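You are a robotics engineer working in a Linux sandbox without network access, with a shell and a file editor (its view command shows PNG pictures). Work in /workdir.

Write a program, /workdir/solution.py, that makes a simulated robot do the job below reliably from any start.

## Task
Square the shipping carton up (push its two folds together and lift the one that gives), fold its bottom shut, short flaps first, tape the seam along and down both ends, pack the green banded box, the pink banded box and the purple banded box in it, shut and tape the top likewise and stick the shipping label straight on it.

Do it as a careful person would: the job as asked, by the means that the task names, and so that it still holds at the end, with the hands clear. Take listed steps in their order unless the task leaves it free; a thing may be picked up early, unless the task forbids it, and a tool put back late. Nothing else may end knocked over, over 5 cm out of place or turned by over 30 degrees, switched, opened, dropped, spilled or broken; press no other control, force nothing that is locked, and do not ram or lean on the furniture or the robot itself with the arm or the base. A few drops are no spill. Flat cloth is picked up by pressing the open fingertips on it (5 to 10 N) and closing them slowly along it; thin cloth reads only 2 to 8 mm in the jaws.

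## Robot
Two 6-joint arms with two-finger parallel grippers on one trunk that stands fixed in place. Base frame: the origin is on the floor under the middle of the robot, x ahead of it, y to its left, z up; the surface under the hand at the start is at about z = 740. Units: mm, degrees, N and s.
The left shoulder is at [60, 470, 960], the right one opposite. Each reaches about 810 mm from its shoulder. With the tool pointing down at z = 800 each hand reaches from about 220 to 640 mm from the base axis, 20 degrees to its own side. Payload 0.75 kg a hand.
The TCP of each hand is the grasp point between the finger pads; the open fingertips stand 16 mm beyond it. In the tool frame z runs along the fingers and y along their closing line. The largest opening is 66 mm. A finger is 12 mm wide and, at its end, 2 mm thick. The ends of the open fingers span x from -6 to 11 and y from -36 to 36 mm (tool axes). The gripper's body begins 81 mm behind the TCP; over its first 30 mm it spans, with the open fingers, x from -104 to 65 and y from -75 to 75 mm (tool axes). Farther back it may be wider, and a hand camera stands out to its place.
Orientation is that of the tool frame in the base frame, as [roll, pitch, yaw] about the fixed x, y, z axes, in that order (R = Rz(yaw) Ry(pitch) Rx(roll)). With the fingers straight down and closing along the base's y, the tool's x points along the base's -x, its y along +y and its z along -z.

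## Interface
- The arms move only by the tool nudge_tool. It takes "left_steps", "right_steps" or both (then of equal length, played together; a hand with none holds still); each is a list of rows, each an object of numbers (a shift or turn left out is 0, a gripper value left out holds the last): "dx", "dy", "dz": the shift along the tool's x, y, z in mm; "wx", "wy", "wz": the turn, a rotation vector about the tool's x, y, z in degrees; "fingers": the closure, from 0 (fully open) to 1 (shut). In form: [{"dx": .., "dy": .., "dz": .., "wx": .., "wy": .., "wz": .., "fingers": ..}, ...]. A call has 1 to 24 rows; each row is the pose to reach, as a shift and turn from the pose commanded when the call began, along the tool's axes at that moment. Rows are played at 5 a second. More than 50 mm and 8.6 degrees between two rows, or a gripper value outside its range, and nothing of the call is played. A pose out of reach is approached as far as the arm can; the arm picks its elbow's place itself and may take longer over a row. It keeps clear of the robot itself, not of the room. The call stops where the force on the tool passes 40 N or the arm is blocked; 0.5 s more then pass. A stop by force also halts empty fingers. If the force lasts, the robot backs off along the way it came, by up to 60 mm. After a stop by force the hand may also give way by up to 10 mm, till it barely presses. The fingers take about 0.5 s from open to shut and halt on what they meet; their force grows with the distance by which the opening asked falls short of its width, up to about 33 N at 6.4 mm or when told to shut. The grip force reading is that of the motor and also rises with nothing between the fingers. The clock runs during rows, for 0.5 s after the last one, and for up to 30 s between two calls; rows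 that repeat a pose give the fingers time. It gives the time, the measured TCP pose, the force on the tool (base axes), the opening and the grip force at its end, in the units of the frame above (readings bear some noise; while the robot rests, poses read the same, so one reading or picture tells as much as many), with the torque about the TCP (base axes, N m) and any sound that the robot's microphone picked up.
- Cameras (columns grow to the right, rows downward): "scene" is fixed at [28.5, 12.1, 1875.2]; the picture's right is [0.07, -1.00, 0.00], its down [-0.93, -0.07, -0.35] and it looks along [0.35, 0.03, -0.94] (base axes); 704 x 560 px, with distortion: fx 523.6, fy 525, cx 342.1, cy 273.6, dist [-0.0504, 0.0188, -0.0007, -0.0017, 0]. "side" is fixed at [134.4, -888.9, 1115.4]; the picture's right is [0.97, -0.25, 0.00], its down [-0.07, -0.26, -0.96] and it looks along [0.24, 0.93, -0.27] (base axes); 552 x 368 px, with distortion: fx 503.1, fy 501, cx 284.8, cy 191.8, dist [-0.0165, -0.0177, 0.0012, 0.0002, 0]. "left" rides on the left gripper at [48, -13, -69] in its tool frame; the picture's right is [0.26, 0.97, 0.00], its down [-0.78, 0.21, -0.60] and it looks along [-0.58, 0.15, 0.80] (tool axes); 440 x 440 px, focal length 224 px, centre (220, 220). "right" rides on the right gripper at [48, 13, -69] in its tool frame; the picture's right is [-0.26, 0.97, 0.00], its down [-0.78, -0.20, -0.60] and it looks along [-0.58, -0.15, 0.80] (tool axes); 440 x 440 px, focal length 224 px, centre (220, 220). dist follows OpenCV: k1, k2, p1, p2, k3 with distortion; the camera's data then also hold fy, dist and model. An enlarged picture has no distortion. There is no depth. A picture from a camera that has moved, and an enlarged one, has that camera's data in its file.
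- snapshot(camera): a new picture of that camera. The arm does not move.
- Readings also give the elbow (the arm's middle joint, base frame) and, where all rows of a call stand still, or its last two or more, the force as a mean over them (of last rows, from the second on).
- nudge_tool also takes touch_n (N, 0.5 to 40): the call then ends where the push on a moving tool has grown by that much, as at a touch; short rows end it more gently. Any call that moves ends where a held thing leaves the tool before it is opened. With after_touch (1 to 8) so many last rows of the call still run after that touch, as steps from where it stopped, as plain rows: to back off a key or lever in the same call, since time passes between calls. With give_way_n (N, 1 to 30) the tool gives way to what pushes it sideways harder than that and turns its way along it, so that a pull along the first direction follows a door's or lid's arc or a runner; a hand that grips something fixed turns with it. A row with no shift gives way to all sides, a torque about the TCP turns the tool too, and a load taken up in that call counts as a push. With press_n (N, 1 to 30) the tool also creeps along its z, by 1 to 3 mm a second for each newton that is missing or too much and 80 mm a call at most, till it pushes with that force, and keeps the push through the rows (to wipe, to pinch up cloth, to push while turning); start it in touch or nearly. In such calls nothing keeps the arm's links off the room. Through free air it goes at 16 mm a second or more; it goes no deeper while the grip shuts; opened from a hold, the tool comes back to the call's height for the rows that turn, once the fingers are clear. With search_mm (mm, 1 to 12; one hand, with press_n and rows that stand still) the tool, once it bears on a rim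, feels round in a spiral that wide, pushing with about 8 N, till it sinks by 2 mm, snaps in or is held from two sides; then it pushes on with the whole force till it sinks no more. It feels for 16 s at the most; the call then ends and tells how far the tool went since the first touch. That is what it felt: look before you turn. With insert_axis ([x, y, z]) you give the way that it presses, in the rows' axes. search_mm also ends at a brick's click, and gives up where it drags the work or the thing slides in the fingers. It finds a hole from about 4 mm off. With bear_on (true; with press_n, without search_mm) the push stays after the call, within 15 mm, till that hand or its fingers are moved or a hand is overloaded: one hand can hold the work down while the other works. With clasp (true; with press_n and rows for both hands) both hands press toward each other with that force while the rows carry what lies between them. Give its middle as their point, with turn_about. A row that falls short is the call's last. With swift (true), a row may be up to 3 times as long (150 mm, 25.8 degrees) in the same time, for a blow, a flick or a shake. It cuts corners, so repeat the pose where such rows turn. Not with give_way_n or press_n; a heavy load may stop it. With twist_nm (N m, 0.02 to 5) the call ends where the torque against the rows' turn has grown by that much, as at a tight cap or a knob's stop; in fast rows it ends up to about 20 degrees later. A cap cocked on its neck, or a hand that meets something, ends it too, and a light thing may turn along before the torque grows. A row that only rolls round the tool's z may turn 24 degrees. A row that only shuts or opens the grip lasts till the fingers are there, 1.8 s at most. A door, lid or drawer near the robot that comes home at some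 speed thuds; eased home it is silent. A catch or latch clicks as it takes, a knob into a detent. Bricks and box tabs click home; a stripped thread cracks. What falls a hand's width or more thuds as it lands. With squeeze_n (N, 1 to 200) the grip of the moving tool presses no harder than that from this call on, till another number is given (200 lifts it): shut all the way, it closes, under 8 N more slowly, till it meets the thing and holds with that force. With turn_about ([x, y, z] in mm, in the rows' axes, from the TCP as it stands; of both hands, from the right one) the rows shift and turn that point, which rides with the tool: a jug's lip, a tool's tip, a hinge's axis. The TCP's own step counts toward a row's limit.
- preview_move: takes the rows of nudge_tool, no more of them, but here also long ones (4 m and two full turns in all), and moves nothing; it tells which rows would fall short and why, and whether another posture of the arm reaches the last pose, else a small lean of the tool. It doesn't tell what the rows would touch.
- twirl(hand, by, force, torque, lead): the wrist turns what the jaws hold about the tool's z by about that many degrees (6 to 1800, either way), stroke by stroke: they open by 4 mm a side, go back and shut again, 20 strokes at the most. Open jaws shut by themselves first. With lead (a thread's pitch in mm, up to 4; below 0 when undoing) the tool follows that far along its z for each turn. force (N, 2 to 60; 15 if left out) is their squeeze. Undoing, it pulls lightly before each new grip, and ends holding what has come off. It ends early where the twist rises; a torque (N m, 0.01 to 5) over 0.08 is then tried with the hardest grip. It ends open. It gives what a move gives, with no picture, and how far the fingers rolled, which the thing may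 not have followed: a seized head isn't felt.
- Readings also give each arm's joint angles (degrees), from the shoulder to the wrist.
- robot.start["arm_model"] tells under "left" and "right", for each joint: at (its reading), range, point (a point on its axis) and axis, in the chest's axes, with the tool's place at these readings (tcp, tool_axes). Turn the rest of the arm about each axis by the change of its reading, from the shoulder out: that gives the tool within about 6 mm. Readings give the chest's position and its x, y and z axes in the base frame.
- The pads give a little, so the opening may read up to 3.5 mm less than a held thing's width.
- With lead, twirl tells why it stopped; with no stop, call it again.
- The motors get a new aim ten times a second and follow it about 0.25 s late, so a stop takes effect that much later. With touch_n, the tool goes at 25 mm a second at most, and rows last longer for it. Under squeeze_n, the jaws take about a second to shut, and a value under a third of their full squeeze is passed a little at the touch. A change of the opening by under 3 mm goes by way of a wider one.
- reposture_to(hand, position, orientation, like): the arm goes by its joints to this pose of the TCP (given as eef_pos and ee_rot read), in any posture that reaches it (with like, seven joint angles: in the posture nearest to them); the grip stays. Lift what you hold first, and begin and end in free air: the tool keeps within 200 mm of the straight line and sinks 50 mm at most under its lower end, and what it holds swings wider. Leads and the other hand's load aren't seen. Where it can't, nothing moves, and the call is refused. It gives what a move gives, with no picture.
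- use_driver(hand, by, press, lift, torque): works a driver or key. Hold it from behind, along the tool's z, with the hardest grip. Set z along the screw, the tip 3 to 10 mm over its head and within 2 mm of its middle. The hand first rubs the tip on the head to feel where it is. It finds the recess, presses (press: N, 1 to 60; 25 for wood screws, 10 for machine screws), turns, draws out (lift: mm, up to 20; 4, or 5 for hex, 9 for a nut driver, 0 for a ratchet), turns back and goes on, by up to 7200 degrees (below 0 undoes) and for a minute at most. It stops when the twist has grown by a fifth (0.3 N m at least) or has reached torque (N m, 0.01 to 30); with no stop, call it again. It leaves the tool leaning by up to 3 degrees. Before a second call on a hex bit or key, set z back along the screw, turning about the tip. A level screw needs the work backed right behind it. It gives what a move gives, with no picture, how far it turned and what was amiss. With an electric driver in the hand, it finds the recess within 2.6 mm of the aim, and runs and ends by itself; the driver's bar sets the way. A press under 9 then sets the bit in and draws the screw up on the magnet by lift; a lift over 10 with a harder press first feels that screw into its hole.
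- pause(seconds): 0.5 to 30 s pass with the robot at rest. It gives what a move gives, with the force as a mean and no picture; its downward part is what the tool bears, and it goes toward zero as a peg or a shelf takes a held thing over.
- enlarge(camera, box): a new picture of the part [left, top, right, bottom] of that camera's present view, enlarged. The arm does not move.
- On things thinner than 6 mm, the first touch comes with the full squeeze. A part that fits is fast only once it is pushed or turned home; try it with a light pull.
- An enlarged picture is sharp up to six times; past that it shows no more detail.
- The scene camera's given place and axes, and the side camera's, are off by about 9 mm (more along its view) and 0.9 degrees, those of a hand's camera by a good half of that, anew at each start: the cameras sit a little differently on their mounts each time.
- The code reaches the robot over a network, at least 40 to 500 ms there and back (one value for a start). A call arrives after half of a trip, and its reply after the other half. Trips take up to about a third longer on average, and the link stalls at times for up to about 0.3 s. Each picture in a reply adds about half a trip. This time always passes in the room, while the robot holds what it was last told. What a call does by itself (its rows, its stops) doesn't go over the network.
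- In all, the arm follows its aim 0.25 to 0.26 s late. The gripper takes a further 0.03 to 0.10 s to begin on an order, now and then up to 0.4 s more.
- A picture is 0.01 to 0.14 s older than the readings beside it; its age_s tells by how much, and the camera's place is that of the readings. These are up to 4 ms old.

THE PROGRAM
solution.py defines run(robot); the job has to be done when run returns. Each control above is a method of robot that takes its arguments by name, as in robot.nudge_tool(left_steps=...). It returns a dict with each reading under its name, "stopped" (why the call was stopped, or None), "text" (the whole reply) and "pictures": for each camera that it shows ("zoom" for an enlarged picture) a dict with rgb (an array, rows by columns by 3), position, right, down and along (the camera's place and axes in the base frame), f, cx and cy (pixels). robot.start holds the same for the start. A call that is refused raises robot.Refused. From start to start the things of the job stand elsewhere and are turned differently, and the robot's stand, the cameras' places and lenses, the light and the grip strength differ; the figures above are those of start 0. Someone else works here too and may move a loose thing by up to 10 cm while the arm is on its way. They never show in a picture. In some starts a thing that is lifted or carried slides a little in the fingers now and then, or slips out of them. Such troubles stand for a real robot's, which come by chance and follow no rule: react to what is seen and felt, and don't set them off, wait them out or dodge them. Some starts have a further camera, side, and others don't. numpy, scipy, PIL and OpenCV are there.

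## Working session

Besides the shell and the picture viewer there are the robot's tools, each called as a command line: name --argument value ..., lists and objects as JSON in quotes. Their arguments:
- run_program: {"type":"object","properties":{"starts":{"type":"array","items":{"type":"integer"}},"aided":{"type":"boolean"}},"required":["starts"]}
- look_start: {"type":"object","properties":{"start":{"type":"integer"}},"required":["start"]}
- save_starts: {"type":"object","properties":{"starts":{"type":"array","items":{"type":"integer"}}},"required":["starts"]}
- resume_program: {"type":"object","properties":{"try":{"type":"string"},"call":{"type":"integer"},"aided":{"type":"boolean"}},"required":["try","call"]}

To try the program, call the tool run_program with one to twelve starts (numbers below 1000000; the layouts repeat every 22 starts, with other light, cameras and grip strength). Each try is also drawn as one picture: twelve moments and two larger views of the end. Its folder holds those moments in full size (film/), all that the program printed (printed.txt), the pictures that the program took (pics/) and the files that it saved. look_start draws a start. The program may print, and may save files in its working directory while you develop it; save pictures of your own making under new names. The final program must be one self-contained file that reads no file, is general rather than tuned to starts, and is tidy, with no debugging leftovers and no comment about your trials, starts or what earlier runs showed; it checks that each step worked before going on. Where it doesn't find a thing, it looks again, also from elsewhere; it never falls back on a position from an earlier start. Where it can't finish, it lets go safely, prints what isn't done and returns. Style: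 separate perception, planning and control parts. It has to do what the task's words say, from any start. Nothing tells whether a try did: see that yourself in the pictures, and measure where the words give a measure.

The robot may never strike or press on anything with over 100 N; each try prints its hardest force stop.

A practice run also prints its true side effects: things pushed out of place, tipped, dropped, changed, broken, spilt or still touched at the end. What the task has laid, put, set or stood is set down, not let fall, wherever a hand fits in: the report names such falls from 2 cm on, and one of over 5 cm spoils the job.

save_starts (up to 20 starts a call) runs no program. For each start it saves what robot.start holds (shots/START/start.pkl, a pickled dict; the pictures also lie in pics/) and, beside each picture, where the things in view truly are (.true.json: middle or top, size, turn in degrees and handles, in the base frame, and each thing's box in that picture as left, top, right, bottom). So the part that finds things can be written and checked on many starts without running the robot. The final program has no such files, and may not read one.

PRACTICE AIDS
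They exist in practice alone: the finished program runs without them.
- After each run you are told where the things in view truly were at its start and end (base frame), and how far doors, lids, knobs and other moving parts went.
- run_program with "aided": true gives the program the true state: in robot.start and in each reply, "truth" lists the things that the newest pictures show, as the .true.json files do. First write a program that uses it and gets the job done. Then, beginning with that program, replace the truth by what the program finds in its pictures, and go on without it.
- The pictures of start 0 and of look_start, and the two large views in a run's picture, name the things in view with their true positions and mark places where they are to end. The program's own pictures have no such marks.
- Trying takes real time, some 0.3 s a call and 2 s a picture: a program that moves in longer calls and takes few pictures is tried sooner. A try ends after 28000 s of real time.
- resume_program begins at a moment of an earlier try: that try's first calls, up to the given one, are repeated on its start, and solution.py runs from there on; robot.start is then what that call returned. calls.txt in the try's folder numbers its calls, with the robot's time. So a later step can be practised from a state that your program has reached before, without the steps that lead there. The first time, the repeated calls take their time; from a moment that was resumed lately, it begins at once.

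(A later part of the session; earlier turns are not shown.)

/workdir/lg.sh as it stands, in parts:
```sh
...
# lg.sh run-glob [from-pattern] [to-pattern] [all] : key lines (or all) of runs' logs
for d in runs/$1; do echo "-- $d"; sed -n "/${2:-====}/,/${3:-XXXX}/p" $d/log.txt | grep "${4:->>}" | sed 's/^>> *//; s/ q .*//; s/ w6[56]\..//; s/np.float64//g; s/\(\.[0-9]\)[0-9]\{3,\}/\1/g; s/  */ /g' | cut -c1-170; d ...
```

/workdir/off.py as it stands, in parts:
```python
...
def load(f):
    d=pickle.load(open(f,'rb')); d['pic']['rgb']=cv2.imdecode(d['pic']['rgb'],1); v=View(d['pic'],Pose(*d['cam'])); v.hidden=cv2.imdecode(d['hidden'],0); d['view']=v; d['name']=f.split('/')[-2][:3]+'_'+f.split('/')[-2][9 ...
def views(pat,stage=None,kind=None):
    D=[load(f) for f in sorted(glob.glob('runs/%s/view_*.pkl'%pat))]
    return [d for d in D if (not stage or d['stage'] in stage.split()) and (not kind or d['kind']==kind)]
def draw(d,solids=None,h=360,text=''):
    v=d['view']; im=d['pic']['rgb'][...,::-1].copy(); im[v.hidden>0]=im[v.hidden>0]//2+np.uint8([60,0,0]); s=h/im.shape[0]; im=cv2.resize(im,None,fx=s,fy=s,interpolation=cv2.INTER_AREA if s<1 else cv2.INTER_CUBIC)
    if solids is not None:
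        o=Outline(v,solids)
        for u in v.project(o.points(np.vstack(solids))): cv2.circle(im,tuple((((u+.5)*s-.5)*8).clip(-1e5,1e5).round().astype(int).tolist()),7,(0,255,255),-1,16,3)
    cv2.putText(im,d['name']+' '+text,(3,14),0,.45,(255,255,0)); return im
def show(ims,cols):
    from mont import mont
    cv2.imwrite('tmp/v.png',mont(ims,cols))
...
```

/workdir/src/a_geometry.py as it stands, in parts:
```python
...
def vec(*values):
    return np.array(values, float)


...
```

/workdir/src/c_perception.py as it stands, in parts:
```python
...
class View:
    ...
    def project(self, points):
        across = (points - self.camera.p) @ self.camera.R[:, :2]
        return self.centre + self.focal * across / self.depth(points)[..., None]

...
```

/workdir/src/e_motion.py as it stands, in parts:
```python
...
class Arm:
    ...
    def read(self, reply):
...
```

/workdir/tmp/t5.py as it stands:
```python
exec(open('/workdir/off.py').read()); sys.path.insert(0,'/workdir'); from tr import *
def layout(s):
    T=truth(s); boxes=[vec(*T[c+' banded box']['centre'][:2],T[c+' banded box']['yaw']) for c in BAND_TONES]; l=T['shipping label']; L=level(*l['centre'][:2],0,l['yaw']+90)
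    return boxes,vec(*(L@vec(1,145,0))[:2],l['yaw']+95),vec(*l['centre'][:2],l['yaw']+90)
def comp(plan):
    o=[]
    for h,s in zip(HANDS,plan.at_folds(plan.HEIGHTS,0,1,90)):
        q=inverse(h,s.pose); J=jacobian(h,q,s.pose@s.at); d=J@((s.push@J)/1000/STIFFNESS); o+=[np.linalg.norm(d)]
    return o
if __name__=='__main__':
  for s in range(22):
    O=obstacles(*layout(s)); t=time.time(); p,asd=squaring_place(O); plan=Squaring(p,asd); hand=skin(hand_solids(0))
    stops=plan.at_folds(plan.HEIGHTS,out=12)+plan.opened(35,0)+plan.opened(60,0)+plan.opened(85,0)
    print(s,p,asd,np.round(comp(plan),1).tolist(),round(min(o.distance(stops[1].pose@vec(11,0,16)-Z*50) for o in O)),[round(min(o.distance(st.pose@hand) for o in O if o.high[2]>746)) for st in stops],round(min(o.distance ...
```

```bash
cd /workdir; ls runs/077_start113; cat src/b_things.py
```

```text
calls.txt
ck_bottom.txt
ck_calibrate.txt
ck_flip.txt
ck_green.txt
ck_pink.txt
ck_purple.txt
ck_seal.txt
ck_square.txt
ck_stand.txt
ck_stock.txt
ck_top.txt
film.png
log.txt
printed.txt
solution.py
view_002.pkl
view_004.pkl
view_006.pkl
view_008.pkl
view_010.pkl
view_013.pkl
view_015.pkl
view_017.pkl
view_019.pkl
view_022.pkl
view_024.pkl
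view_026.pkl
view_028.pkl
view_030.pkl
view_032.pkl
view_034.pkl
view_036.pkl
view_038.pkl
view_040.pkl
view_041.pkl
view_043.pkl
view_045.pkl
view_055.pkl
view_057.pkl
view_078.pkl
view_084.pkl
view_086.pkl
view_088.pkl
view_098.pkl
view_099.pkl
view_101.pkl
view_109.pkl
view_111.pkl
view_121.pkl
view_122.pkl
view_124.pkl
view_133.pkl
view_135.pkl
view_137.pkl
view_145.pkl
view_148.pkl
view_158.pkl
view_194.pkl
view_216.pkl
view_218.pkl
view_219.pkl
view_221.pkl
view_222.pkl
view_224.pkl
view_226.pkl
view_238.pkl
view_240.pkl
view_252.pkl
view_253.pkl
view_255.pkl
view_263.pkl
view_265.pkl
view_273.pkl
view_275.pkl
view_276.pkl
view_282.pkl
view_284.pkl
view_286.pkl
view_288.pkl
view_293.pkl
view_294.pkl
view_295.pkl
view_297.pkl
view_305.pkl
view_307.pkl
view_308.pkl
view_312.pkl
view_314.pkl
view_316.pkl
view_318.pkl
view_323.pkl
view_324.pkl
view_325.pkl
view_327.pkl
view_335.pkl
view_337.pkl
view_338.pkl
view_342.pkl
view_344.pkl
view_346.pkl
view_348.pkl
view_353.pkl
view_354.pkl
view_355.pkl
view_357.pkl
view_381.pkl
view_382.pkl
view_384.pkl
view_397.pkl
view_399.pkl
view_410.pkl
view_412.pkl
view_423.pkl
view_426.pkl
view_428.pkl
view_439.pkl
view_441.pkl
view_453.pkl
view_455.pkl
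view_464.pkl
view_467.pkl
view_469.pkl
view_481.pkl
view_483.pkl
view_494.pkl
view_496.pkl
view_508.pkl
view_511.pkl
view_513.pkl
view_523.pkl
view_525.pkl
view_535.pkl
view_537.pkl
view_548.pkl
view_551.pkl
view_553.pkl
view_565.pkl
view_567.pkl
view_578.pkl
view_580.pkl
view_592.pkl


# ---------------------------------------------------------------------------
# The things of the job, each as a list of convex solids (arrays of corners)
# ---------------------------------------------------------------------------
CARD = 3.5                      # thickness of the carton's board
HALF_LENGTH, HALF_WIDTH = 120.0, 82.5       # inside the walls
SHORT_HINGE, LONG_HINGE, FLAP = 60.7, 64.5, 84.0
LID = LONG_HINGE + CARD / 2     # from the carton's middle to a shut end's outer face
FLAT_SHEAR = 2.0
OPEN, SHORTS_IN, SPRUNG, SHUT = (0, 0), (90, 0), (90, 53), (90, 90)     # folds of an end's short and long flaps
BOARDS = TABLE + 6.0            # the boards on which goods and tools stand
BOX = vec(146.0, 56.0, 108.0)
BAND = 29.0                     # half the width of a box's band
LABEL = vec(114.0, 76.0)
PINCH = 20 - LABEL[0] / 2       # where along the label, from its middle, the fingertips hold it
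FEEDER_TOP = 821.0
ROLLER, NOSE = vec(137, -54, 30.5), vec(147, -54, 0)      # of the tape gun, as it lies on its board
ROLLER_RADIUS = 13.0
TITLES = {"green": "green banded box", "pink": "pink banded box", "purple": "purple banded box",
          "gun": "tape gun", "label": "label"}


def block(xs, ys, zs):
    return np.array([(x, y, z) for x in xs for y in ys for z in zs], float)


def drum(centre, radius, zs):
    return np.array([(centre[0] + radius * cos(a), centre[1] + radius * sin(a), z)
                     for a in range(0, 360, 12) for z in zs])


def level(x, y, z, azimuth):
    return Pose((x, y, z), rot_z(azimuth))


@lru_cache(maxsize=64)
def carton_solids(shear=90.0, upper=(0, 0), lower=(0, 0)):
    """Walls and flaps about the carton's middle, x along the long walls and z through the open ends.

    `shear` is the angle between the walls; `upper` and `lower` tell how far the (short, long) flaps are folded in.
    """
    side = vec(-cos(shear), sin(shear), 0) * HALF_WIDTH
    corners = [X * HALF_LENGTH - side, X * HALF_LENGTH + side, side - X * HALF_LENGTH, -side - X * HALF_LENGTH]
    solids = []
    for k in range(4):
        a, b = corners[k], corners[(k + 1) % 4]
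        half, hinge = np.linalg.norm(b - a) / 2, (SHORT_HINGE, LONG_HINGE)[k % 2]
        wall = level(*(a + b) / 2, heading(b - a) - 90)
        solids.append(wall @ block((0, CARD), (-half - CARD / 2, half + CARD / 2), (-hinge, hinge)))
        for end, folds in ((1, upper), (-1, lower)):
            flap = wall @ Pose((CARD / 2, 0, end * hinge), rot_y(-end * folds[k % 2]))
            solids.append(flap @ block((-CARD / 2, CARD / 2), (1.5 - half, half - 1.5), (0, end * FLAP)))
    return solids


def placed(pose, solids):
    return [pose @ solid for solid in solids]


class Carton:
    """A state of the carton: the folds of its upper and lower flaps, and how far its top is rolled from the robot.

    Its place on the table is given by four numbers: x, y, azimuth and shear.
    """

    def __init__(self, upper, lower, roll=0.0):
        self.upper, self.lower, self.roll = upper, lower, roll

    def solids(self, shear):
        return np.array(carton_solids(shear, self.upper, self.lower)) @ rot_x(self.roll).T

    def pose(self, place):
        """The level frame at the carton's middle."""
        return level(place[0], place[1], TABLE - self.solids(place[3])[..., 2].min(), place[2])

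    def model(self, place):
        return self.pose(place) @ self.solids(place[3])


SLEEVE = Carton(OPEN, OPEN, 90)         # as it is delivered
GUN_SOLIDS = [np.vstack([block((-152, -30), (-30.5, -10.5), (16, 42)), block((-156, -27), (-26.5, -14.5), (12, 46))]),
              drum((33, 6.5), 54, (6, 54))]
BOX_TOP = [block((-half, half), (-BOX[1] / 2, BOX[1] / 2), (BOX[2],)) for half in (BOX[0] / 2, BAND)]
LABEL_FACE = [block((-LABEL[0] / 2, LABEL[0] / 2), (-LABEL[1] / 2, LABEL[1] / 2), (0,))]


def hand_solids(width):
    """The fingers, the gripper's body and its cameras in the tool frame."""
    fingers = [np.vstack([block((-3, 12), (s * (width / 2 - 1), s * (width / 2 + 4)), (TIP + 1,)),
                          block((-30, 30), (s * (width / 2 - 1), s * (width / 2 + 42)), (-59, -70))]) for s in (1, -1)]
    return fingers + [block((-35, 35), (-76, 76), (-81, -125)), block((35, 65), (-26, 26), (-60, -100)),
                      block((-104, -35), (-22, 22), (-96, -140))]


class Obstacle:
    """A level block, for keeping clear of it."""

    def __init__(self, pose, xs, ys, top):
        self.pose, self.low, self.high = pose, vec(xs[0], ys[0], -np.inf), vec(xs[1], ys[1], top - pose.p[2])

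    def distance(self, points):
        local = (points - self.pose.p) @ self.pose.R
        beyond = np.maximum(self.low - local, local - self.high)
        return (np.linalg.norm(np.maximum(beyond, 0), axis=-1) + np.minimum(beyond.max(axis=-1), 0)).min(axis=-1)


ROBOT_PLATE = Obstacle(Pose(), (-500, 190), (-700, 700), 833)


def obstacles(things):
    """What stands round the carton's working space, from the (x, y, azimuth) of the boxes, the gun and the label."""
    frames = {name: level(x, y, 0, azimuth) for name, (x, y, azimuth) in things.items()}
    gun, label, boxes = frames.pop("gun"), frames.pop("label"), frames.values()
    return ([Obstacle(box, (-73, 73), (-28, 28), BOARDS + BOX[2]) for box in boxes]
            + [Obstacle(box, (-95, 95), (-50, 50), BOARDS) for box in boxes]
            + [Obstacle(gun @ level(33, 6.5, 0, turn), (-54, 54), (-22, 22), 804) for turn in (0, 45, 90, 135)]
            + [Obstacle(gun, (-156, -27), (-32, -9), 792), Obstacle(label, (-160, 190), (-75, 209), BOARDS),
               ROBOT_PLATE])
```

look_start --start 113

```text
time: 0.0
left_eef_pos: [421.7, 403.8, 1095.8]
left_ee_rot: [180.0, -0.8, -180.0]
left_ft_force: [0.2, -0.3, -0.5]
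left_wrist_torque: [0.02, 0.05, 0.0]
left_gripper_width: 66.0
left_grip_force: 0.0
left_joint angles: [10.2, 2.5, 0.0, 80.1, 0.2, 98.1, 10.2]
left_elbow: [132.3, 459.9, 1257.6]
right_eef_pos: [351.7, -6.4, 1012.0]
right_ee_rot: [-179.3, -0.5, -179.7]
right_ft_force: [0.0, -1.1, 0.4]
right_wrist_torque: [0.02, -0.02, 0.01]
right_gripper_width: 66.0
right_grip_force: 0.1
right_joint angles: [57.8, 52.3, 0.0, 15.0, 0.1, 113.5, 57.5]
right_elbow: [205.7, -237.3, 1095.4]
chest position: [0.2, 0.1, 960.1]
chest axes: [[1.0, 0.0, 0.0], [0.0, 1.0, 0.0], [0.0, 0.0, 1.0]]
pictures: runs/078_start113/pics/000_scene.png, runs/078_start113/pics/000_right.png, runs/078_start113/pics/000_left.png, runs/078_start113/pics/000_side.png
```

View /workdir/runs/078_start113/pics/000_scene.png

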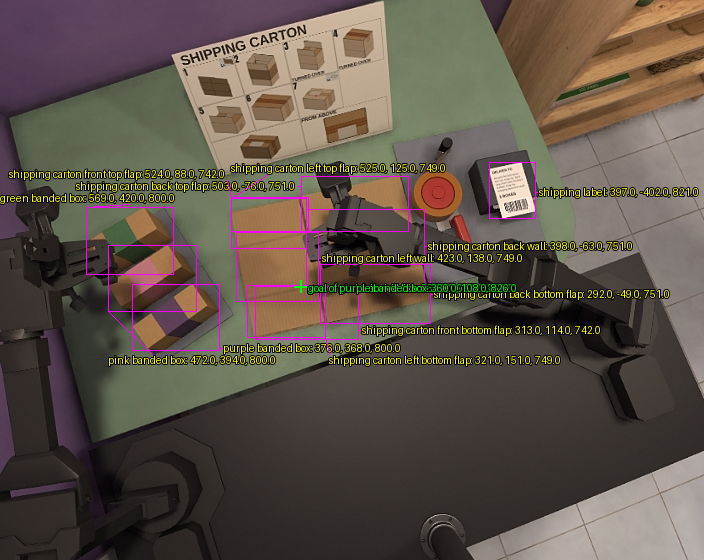

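```bash
cd /workdir && cat off.py | head -50; cat exp/dbg.py
```

```text
# offline access to the views saved by runs
import glob,os,sys
os.chdir('/workdir')
exec(''.join(open(f).read() for f in sorted(glob.glob('/workdir/src/[a-y]_*.py')))+open('/workdir/exp/dbg.py').read())
log=print
def load(f):
    d=pickle.load(open(f,'rb')); d['pic']['rgb']=cv2.imdecode(d['pic']['rgb'],1); v=View(d['pic'],Pose(*d['cam'])); v.hidden=cv2.imdecode(d['hidden'],0); d['view']=v; d['name']=f.split('/')[-2][:3]+'_'+f.split('/')[-2][9:]+'#'+f[-7:-4]; return d
def views(pat,stage=None,kind=None):
    D=[load(f) for f in sorted(glob.glob('runs/%s/view_*.pkl'%pat))]
    return [d for d in D if (not stage or d['stage'] in stage.split()) and (not kind or d['kind']==kind)]
def draw(d,solids=None,h=360,text=''):
    v=d['view']; im=d['pic']['rgb'][...,::-1].copy(); im[v.hidden>0]=im[v.hidden>0]//2+np.uint8([60,0,0]); s=h/im.shape[0]; im=cv2.resize(im,None,fx=s,fy=s,interpolation=cv2.INTER_AREA if s<1 else cv2.INTER_CUBIC)
    if solids is not None:
        o=Outline(v,solids)
        for u in v.project(o.points(np.vstack(solids))): cv2.circle(im,tuple((((u+.5)*s-.5)*8).clip(-1e5,1e5).round().astype(int).tolist()),7,(0,255,255),-1,16,3)
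    cv2.putText(im,d['name']+' '+text,(3,14),0,.45,(255,255,0)); return im
def show(ims,cols):
    from mont import mont
    cv2.imwrite('tmp/v.png',mont(ims,cols))
def shots_of(pat):
    D=views(pat,'calibrate'); sc=[d for d in D if d['kind']=='scene'][-1]; H=[d for d in D if d['kind']=='hand']
    return sc,H,[HandShot(d['args'][0],d['view'],d['arms'][d['args'][0]][0],Pose(*d['mounts'][d['args'][0]])) for d in H]

# ---- debugging aids (never in the final program)
import pickle, json, time, base64, io
np.set_printoptions(precision=1, suppress=True, linewidth=250)
_L = []
def log(*a):
    if not _L: _L.append(open('log.txt', 'w', buffering=1))
    print(*a, file=_L[0])
class Spy:
    def __init__(s, robot):
        s.r = robot; s.start = robot.start; s.Refused = robot.Refused; s.T = {}; s.fresh = set(); s.n = 0; s.pic=None
        s.cams = dict(robot.start.get('pictures', {})); s.note(robot.start)
    def note(s, r):
        if r.get('pictures'): s.fresh=set()
        for x in r.get('truth') or []:
            n = x['name'].replace('shipping ', '').replace('carton ', ''); s.T[n] = x; s.fresh.add(n)
        for k, c in r.get('pictures', {}).items(): s.cams[k] = s.pic = c
        return r
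    def __getattr__(s, k):
        f = getattr(s.r, k)
        def g(**kw):
            s.n += 1
            return s.note(f(**kw))
        return g
_play = Motion.play
def play(self, rows, free):
    want = {h: rows[h][-1].pose for h in rows}
    ok = _play(self, rows, free)
    for h in rows:
        a = self.arms[h]; t = want[h] @ vec(0, 0, TIP)
        log('  #%d t%.0f %s tip' % (self.robot.n, self.reply['time'], h[0]), *t.round().astype(int), 'err', *(a.tip - t).round(1), 'r%.1f' % a.pose.gap(want[h])[1], 'F', *a.force.round().astype(int), 'w%.1f' % a.width, 'q', *a.angles.round().astype(int))
    extra = [l[:170] for l in self.reply['text'].split('\n') if not l.startswith(('time', 'left_', 'right_', 'chest', 'right joints', 'left joints', 'truth', 'stops so far'))]
    if extra: log('     !!' if ok and 'heard' in extra[0] else '>>   !! #%d'%self.robot.n, extra)
    return ok
Motion.play = play
def true_box(T):
    th=[v['now'] if 'back' not in k else 180-v['now'] for k,v in T.items() if k.endswith('wall')]; th=np.mean(th) if th else 90
    u=vec(-cos(th),sin(th),0); A=vec(120,0,0)-82.5*u; B=A-[240,0,0]
    W={'front':((A+B)/2,-Y),'back':((A+B)/2+165*u,Y),'left':(A+82.5*u,vec(sin(th),cos(th),0)),'right':(B+82.5*u,-vec(sin(th),cos(th),0))}
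    a,b=[],[]
    for w,(c,n) in W.items():
        k='carton' if w=='front' else w+' wall'
        if k in T: a.append(c+1.75*n); b.append(T[k]['centre'])
        for e,s in (('top',1),('bottom',-1)):
            k='%s %s flap'%(w,e)
            if k in T:
                f=T[k]['now']; h=64.5 if w in('front','back') else 60.7
                a.append(c+s*h*Z+42*(s*Z*cos(f)-n*sin(f))+1.75*n); b.append(T[k]['centre'])
    if len(a)<4: return None,th
    a,b=np.array(a),np.array(b); R=Rotation.align_vectors(b-b.mean(0),a-a.mean(0))[0].as_matrix(); return Pose(b.mean(0)-R@a.mean(0),R),th
def tell(r):
    T={k:r.T[k] for k in r.fresh}; K,th=true_box(T); o=[]
    if K is not None: o+=[K.p,'az %.1f'%heading(K.R[:,0]),'up',(K.R[:,2]*100).round().astype(int),'th %.0f'%th,' '.join('%s=%.0f'%(k[:2]+k.split()[1][0].upper(),v['now']) for k,v in sorted(T.items(),key=lambda kv:kv[0].split()[1:2]+[kv[0]]) if 'flap' in k and abs(v['now'])>2)]
    return o
def _keep(f):
    def g(self,*a):
        v=f(self,*a); r=self.motion.robot; p=dict(r.pic); p['rgb']=cv2.imencode('.png',p['rgb'])[1]
        pickle.dump(dict(stage=NOW[0],kind=f.__name__,args=a,pic=p,cam=(v.camera.p,v.camera.R),hidden=cv2.imencode('.png',v.hidden)[1],T={k:r.T[k] for k in r.fresh},
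            arms={h:(x.angles,x.offset,x.width,x.pose.p,x.pose.R) for h,x in self.motion.arms.items()},mounts={h:(x.p,x.R) for h,x in self.mounts.items()}),open('view_%03d.pkl'%r.n,'wb'))
        if f.__name__=='scene' and r.fresh: log('>>     #%d true'%r.n,*tell(r))
        return v
    return g
Eyes.scene=_keep(Eyes.scene); Eyes.hand=_keep(Eyes.hand); NOW=['']
class Pk(pickle.Pickler):
    def persistent_id(s,o):
        if isinstance(o,Spy): return ('spy',0)
        if isinstance(o,View): return ('View',dict(o.__dict__,logs=None,hidden=o.hidden.shape))
        if not isinstance(o,type) and type(o).__name__ in globals() and globals()[type(o).__name__] is type(o) and type(o) is not Rotation: return (type(o).__name__,o.__dict__)
def dumps(o):
    b=io.BytesIO(); Pk(b).dump(o); return base64.b64encode(b.getvalue()).decode()
class Unp(pickle.Unpickler):
    def persistent_load(s,i):
        o=object.__new__(globals()[i[0]]); o.__dict__.update(i[1])
        if i[0]=='View': o.hidden=np.zeros(o.hidden,np.uint8)
        return o
def restore(r):
    name,n,arms,eyes,rest=min((Unp(io.BytesIO(base64.b64decode(c))).load() for c in RESUME),key=lambda c:sum(np.abs(c[2][h]['reading'].p-r.start[h+'_eef_pos']).sum() for h in HANDS)); r.n=n
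    job=object.__new__(Job); m=job.motion=Motion(r); job.left,job.right=m.left,m.right; job.eyes=object.__new__(Eyes); job.eyes.motion=m
    job.eyes.__dict__.update(eyes); job.__dict__.update(rest)
    if job.carton.roll: job.carton=SLEEVE
    for h in HANDS: m.arms[h].__dict__.update(arms[h])
    return job,name
def last(job):
    pose=job.find_carton(); job.eyes.scene(pose.p,170)
    job.motion.travel(left=pose@tip_at((160,20,70),aim(190,60))); job.eyes.hand("left"); job.rest()
    job.motion.travel(right=pose@tip_at((-170,30,90),aim(-40,70))); job.eyes.hand("right"); job.rest()
def stages(job): return dict(zip(ALL.split(),[s for _,s in job.steps()]+[lambda:last(job)]))
def run(robot):
    r=Spy(robot); todo=(STAGES or ALL).split()
    if RESUME: job,name=restore(r); todo=todo[todo.index(name)+1:]
    else: job=Job(r)
    for f in todo:
        log('>> ====',f,'#%d'%r.n,'t%.0f'%job.motion.reply['time']); NOW[0]=f
        e=job.persist(stages(job).get(f) or (lambda:globals()[f](job)),TRIES)
        if e: log('>> TROUBLE',e); print('TROUBLE in',f,e); break
        open('ck_%s.txt'%f,'w').write('%d %s'%(r.n,dumps((f,r.n,{h:a.__dict__ for h,a in job.motion.arms.items()},{k:v for k,v in job.eyes.__dict__.items() if k!='motion'},{k:v for k,v in job.__dict__.items() if k not in('motion','eyes','left','right')}))))
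ALL='calibrate stock square stand bottom seal flip green pink purple top seal2 label last'
STAGES=''; TRIES=5
```

```bash
cd /workdir && cat > tmp/o1.py <<'E'
exec(open('off.py').read())
D=[load('runs/077_start113/view_%03d.pkl'%n) for n in (397,592)]+[d for d in views('077_start112','seal2','scene')][2:3]+[d for d in views('074_start89','seal2','scene')][2:3]
ims=[]
for d in D:
    v=d['view']; im=draw(d,None,520); s=520/d['pic']['rgb'].shape[0]
    for z,c in ((740,(0,255,255)),(833,(255,0,255))):
      for x in (190,210):
        for y in range(-200,200,20):
            u=v.project(vec(x,y,z)); cv2.circle(im,tuple(((u+.5)*s-.5).round().astype(int).tolist()),1,c,-1)
    ims.append(im)
show(ims,2)
E
python3 tmp/o1.py
```

```text
(no output)
```

View /workdir/tmp/v.png

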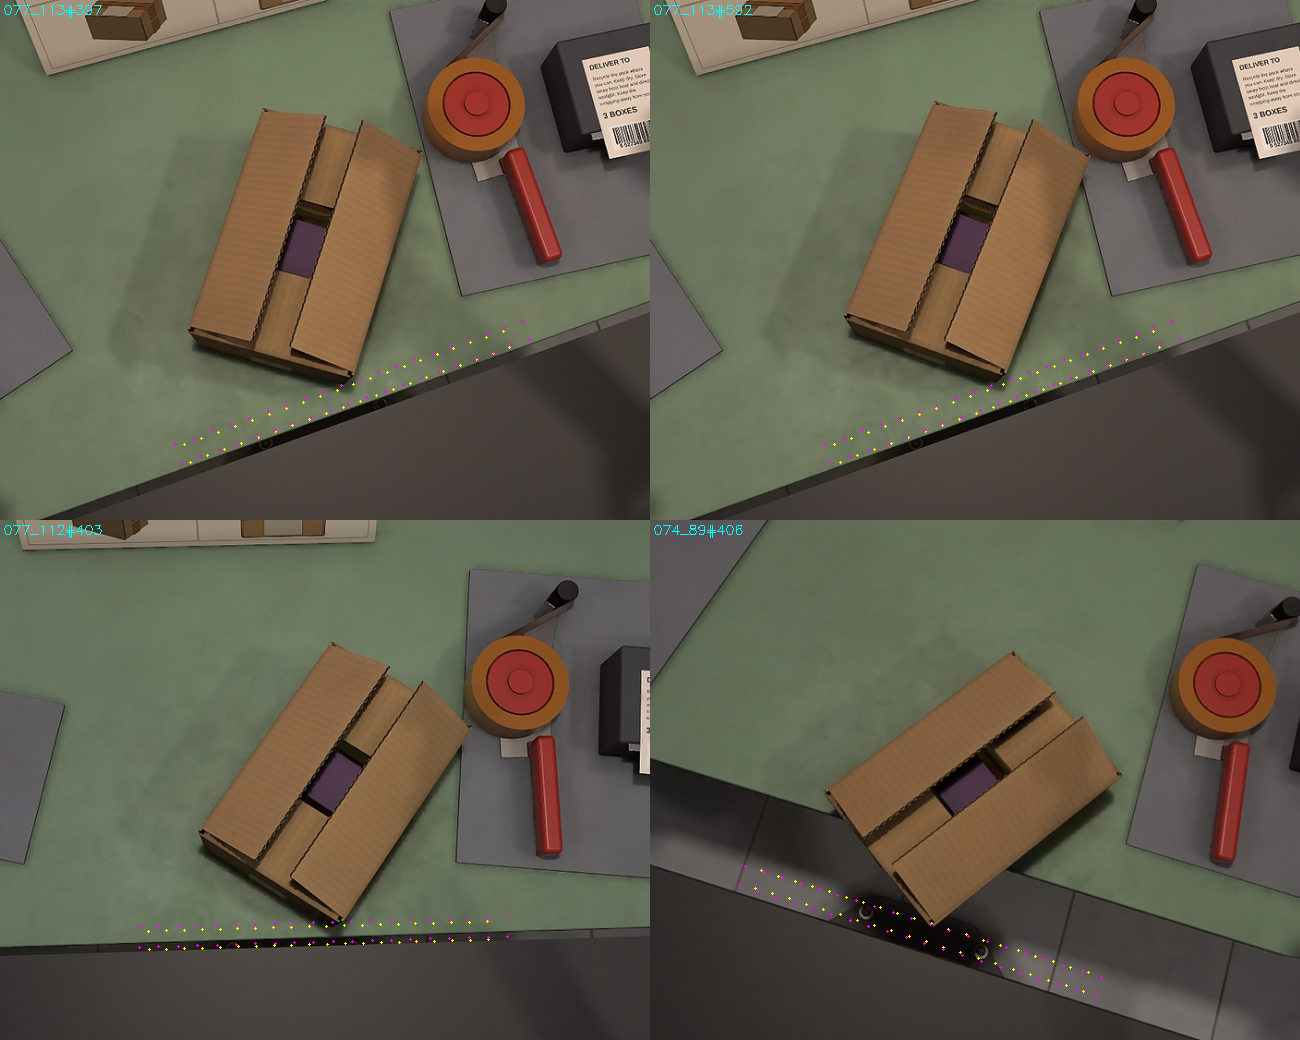

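```bash
cd /workdir; sed -n '/==== seal /,/SETBACK/p' runs/077_start120/log.txt | cut -c1-200 | tail -42 | sed 's/np.float64//g; s/\(\.[0-9]\)[0-9]\{3,\}/\1/g; s/  */ /g'; cat exp/watch.py; cat dry.py | head -60
```

```text
 #195 t448 r tip 275 50 1140 err -1.1 -2.7 -0.3 r1.0 F 0 -10 1 w22.1 q 76 6 85 -38 41 24
 !! ['heard: rip']
 #196 t450 r tip 251 61 1140 err -1.1 -2.8 -0.5 r0.5 F 2 -8 2 w22.1 q 80 7 84 -43 43 28
 !! ['heard: rip']
>> tape 0 112 out -1 [-1.4 3.5 -0.3] 22.1 rrr
 #197 t455 r tip 174 98 1117 err -1.3 -0.4 1.4 r1.2 F 2 -14 -7 w22.1 q 96 18 78 -71 61 35
 #198 t461 r tip 104 136 1043 err 0.6 -0.1 2.1 r1.5 F 5 -16 -4 w22.1 q 106 38 69 -88 76 31
 #199 t463 r tip 89 145 1010 err 0.8 -0.1 3.6 r1.3 F 4 -12 -1 w22.1 q 107 45 67 -93 79 28
 #200 t464 r tip 89 145 997 err 0.6 1.4 4.3 r1.5 F 0 1 0 w22.1 q 107 46 67 -94 80 29
>> #201 true [352.5 -25.3 887.8] az 150.9 up [ 0 0 -100] th 88 baB=90 frB=90 leB=96
>> gun aside [-1.3 0.6 0.8] -0.5 0.83 0.56
 #202 t467 r tip 89 144 997 err 0.8 1.0 -1.6 r1.5 F -5 16 -8 w22.1 q 107 46 68 -94 79 30
 #203 t469 r tip 102 137 997 err 2.6 0.2 -4.9 r1.9 F -11 21 -11 w22.2 q 106 45 72 -95 79 32
 !! ['heard: rip']
 #204 t469 r tip 105 135 997 err 0.1 -0.3 -4.4 r1.8 F -11 20 -11 w22.1 q 106 44 73 -96 78 33
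 #205 t472 r tip 107 134 975 err 0.2 0.2 7.4 r1.9 F -7 3 1 w22.2 q 106 45 74 -96 79 35
 #206 t474 r tip 106 134 956 err 1.3 1.2 4.5 r1.9 F -4 -4 1 w22.2 q 106 47 74 -97 79 37
 !! ['heard: rip']
>> tape 1 8 out -5 [-1.9 -2.1 8.1] 22.2 rr
 #207 t479 r tip 166 101 1140 err -2.1 1.4 -4.6 r1.9 F -1 5 -10 w22.2 q 96 19 73 -66 61 33
 #208 t480 r tip 181 93 1174 err -3.6 2.5 -4.0 r1.9 F -2 5 -9 w22.2 q 93 16 69 -56 60 29
 !! ['heard: snap']
 #209 t483 r tip 455 -57 1177 err -2.3 -1.7 8.3 r1.2 F -11 -8 -12 w22.2 q 40 8 74 26 48 -30
 #210 t486 l tip 364 45 1033 err 6.5 0.5 8.8 r1.8 F 1 -1 -5 w0.3 q 39 10 94 53 52 -85
 #211 t488 l tip 320 320 1080 err -1.0 -0.3 9.6 r2.0 F 6 -2 4 w0.3 q 23 -25 109 12 76 -34
 #212 t491 r tip 572 -166 1171 err -0.5 -5.0 1.8 r0.7 F -16 -4 -12 w22.1 q 17 22 56 45 67 -46
 #213 t497 r tip 406 -230 926 err 1.9 2.7 1.6 r0.2 F 15 7 -4 w22.1 q 25 30 74 18 99 -137
 #214 t498 r tip 400 -232 920 err 0.9 1.2 -1.7 r0.2 F 16 6 -5 w22.1 q 26 30 76 16 99 -141
 #215 t503 r tip 362 -284 756 err 5.3 3.1 3.0 r1.2 F 2 0 2 w22.1 q 41 20 141 -120 21 -34
 #216 t504 r tip 362 -284 754 err 5.6 3.6 4.2 r1.7 F 0 -1 9 w22.1 q 41 20 141 -123 22 -31
 #218 t508 r tip 362 -284 906 err 1.7 3.0 4.0 r1.2 F 1 0 -7 w53.0 q 42 -9 135 -37 33 -122
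 #219 t510 r tip 359 -289 928 err -1.2 0.8 2.1 r0.5 F 7 5 -1 w45.9 q 38 -15 136 -23 32 -145
>> homed [ 387.6 -258.2 18.3] [ 397.8 -254. 8.9] 0.98 0.83
 #221 t512 r tip 365 -280 928 err 0.6 -1.9 0.1 r0.5 F -5 -6 -2 w45.9 q 42 -11 132 -33 38 -126
>> homed [ 397.8 -254. 8.9] [ 397.4 -254.5 8.9] 0.97 0.77
 #223 t518 l tip 320 320 1080 err 1.3 -0.6 -5.1 r0.5 F -2 1 -1 w0.3 q 24 -24 110 11 76 -34
 #223 t518 r tip 320 -320 1080 err -3.8 0.9 4.5 r1.8 F 0 1 -5 w45.9 q 24 -24 109 8 79 -29
>> #224 true [355.9 -29.1 888. ] az 152.2 up [ 0 0 -100] th 88 baB=90 frB=90 leB=96 riB=91
>> seen [358. -26.9 152.5 92.8] 1.00 0.88
>> #225 true [355.9 -29.1 888. ] az 152.2 up [ 0 0 -100] th 88 baB=90 frB=90 leB=96 riB=91
>> tones [225. 197. 175. 146. 133. 129. 131. 138. 149. 169. 193. 224.]
>> SETBACK the right arm cannot reach [ 500. -127. 977.]
WATCH='bottom'; Motion.ROWS=6
_play2=Motion.play; JOB=[None]
def play2(self,rows,free):
    ok=_play2(self,rows,free); r=self.robot
    if NOW[0] in WATCH.split() and (not free or 'seal' in NOW[0] and 'right' in rows):
        r.enlarge(camera='scene',box=[0,0,*self.robot.start_size]); K,th=true_box({k:r.T[k] for k in r.fresh}); job=JOB[0]
        if K is None: return ok
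        if 'seal' in NOW[0]:
            E=job.carton.pose(job.place); R=K.R if K.R[2,2]>0 else K.R@rot_x(180); R=R if R[:,0]@E.R[:,0]>0 else R@rot_z(180); K=Pose(K.p,R)
            G=self.right.pose@job.gun_grip.inverse(); o=['est',E.inverse()@(G@ROLLER),'aim',E.inverse()@(self.right.goal@job.gun_grip.inverse()@ROLLER)]
            if 'red tape gun' in r.fresh:
                g=r.T['red tape gun']; c=vec(*g['centre']); Rg=Rotation.align_vectors([unit(vec(*g['handles'][0])-c),G.R[:,2]],[unit([-93,-16.6,0]),Z],[100,1])[0].as_matrix()
                o+=['TRUE',K.inverse()@(c+Rg@(ROLLER-29*Z))]
            log('>>     ',*o,'K',K.p[:2],'%.0f'%heading(K.R[:,0]),*[l[7:] for l in self.reply['text'].split('\n') if l.startswith('heard')])
        else: log('>>     K',K.p,'roll %.0f'%heading(K.R[[2,0],2]),'th %.0f'%th,'tips',*[K.inverse()@self.arms[h].tip for h in HANDS])
    return ok
Motion.play=play2
_restore=restore
def restore(r):
    job,name=_restore(r); JOB[0]=job; r.start_size=job.eyes.whole.hidden.shape[::-1]; return job,name
_init=Job.__init__
def init(s,r): _init(s,r); JOB[0]=s; r.start_size=s.eyes.whole.hidden.shape[::-1]
Job.__init__=init
# offline reach / clearance check of the whole job for the 22 layouts:  [N=stages] [KICK=stage] python3 dry.py [layouts] 
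exec(open('/workdir/tmp/t5.py').read().split("if __name__")[0])
from scipy.spatial import cKDTree
log=lambda *a:None
def dense(solids,n=3):
    o=[]
    for s in solids:
        for t in np.linspace(0,.5,n): o.append((s[:,None]*t+s[None]*(1-t)).reshape(-1,3))
    return np.unique(np.vstack(o).round(),axis=0)
HS={}
def hand_pts(w):
    w=round(w/6)*6
    if w not in HS: HS[w]=dense(hand_solids(w),2)
    return HS[w]
def boxdist(P,c):
    o=c[0]; A=np.array([c[4]-o,c[2]-o,c[1]-o]); L=np.linalg.norm(A,axis=1); l=(P-o)@(A/L[:,None]).T; b=np.maximum(-l,l-L)
    return (np.linalg.norm(np.maximum(b,0),axis=1)+np.minimum(b.max(1),0)).min()
class Fake:
    Refused=Exception
    def __init__(s,st): s.start=st
locate_held_label=lambda *a:Sighting(np.zeros(4),1,1)
bare_on_lid=bare_on_end=lambda *a:False
locate=lambda v,m,g,*a:Sighting(g,1,1)
def dry(s,todo,kick=None):
    st=start(s); T=truth(s); T2={k.replace('shipping ','').replace('carton ',''):v for k,v in T.items()}; K,_=true_box(T2); b,g,l=layout(s)
    if 'red tape gun' in T: g=vec(*T['red tape gun']['centre'][:2],T['red tape gun']['yaw'])
    job=Job(Fake(st)); m=job.motion; job.place=vec(*K.p[:2],heading(K.R[:,0]),2); job.things=dict(zip(BAND_TONES,b),gun=g,label=l)
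    job.squaring_spot,job.aside=squaring_place(obstacles(job.things))
    worst={}
    def note(k,v,lim):
        k=(NOW[0],k)
        if v<lim and v<worst.get(k,(1e9,))[0]: worst[k]=(v,line())
    def frames():
        f=sys._getframe()
        while f:
            if f.f_locals.get('self') is job: yield f
            f=f.f_back
    def line():
        for f in frames():
            if f.f_code.co_name not in('rest','close_on','home_in','roll'): return f.f_code.co_name+': '+SRC[f.f_lineno-1].strip()[:60]
        return ''
    def play(rows,free):
        plans={h:m.arms[h].commands(r,free) for h,r in rows.items()}; m.sounds+=['rip']*4
        fn={f.f_code.co_name for f in frames()}
        things=dict(job.things,label=l)
        for c in BAND_TONES:
            if c==NOW[0] and (job.held_box or 'take_box' in fn or 'lower_box' in fn): things.pop(c,None)
        O=obstacles(things); n=2*(len(things)-2); names=['box']*(n//2)+['boxboard']*(n//2)+['gun']*5+['board','plate']
        if job.gun_grip is not None or fn&{'take_gun','put_gun_back'}: O,names=O[:n]+O[-2:],names[:n]+names[-2:]
        C=job.carton.model(job.place) if free and 'stick_label' not in fn else []
        for k in range(len(next(iter(rows.values())))):
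            for h in rows:
                a=m.arms[h]; q=plans[h][k][0]; a.angles=q.copy(); a.goal_angles=q; a.aim=rows[h][k]; a.way=plans[h][k][1]
                if a.aim.fingers is not None: a.width=66*(1-a.aim.fingers)
                note(h[0]+' margin',joint_margin(q),5); note(h[0]+' q5',abs(q[4]),13); note(h[0]+' slack',606-np.linalg.norm(arm_points(h,q)[1]-SHOULDER[h]),20)
            P={h:m.arms[h].pose@hand_pts(m.arms[h].width) for h in HANDS}
            F={}
            for h in HANDS:
                e,w,R=arm_points(h,m.arms[h].angles); F[h]=np.vstack([np.linspace(e,w,8),np.linspace(w,w+90*R[:,2],3)])
            note('hands',cKDTree(P['left']).query(P['right'])[0].min(),12)
```

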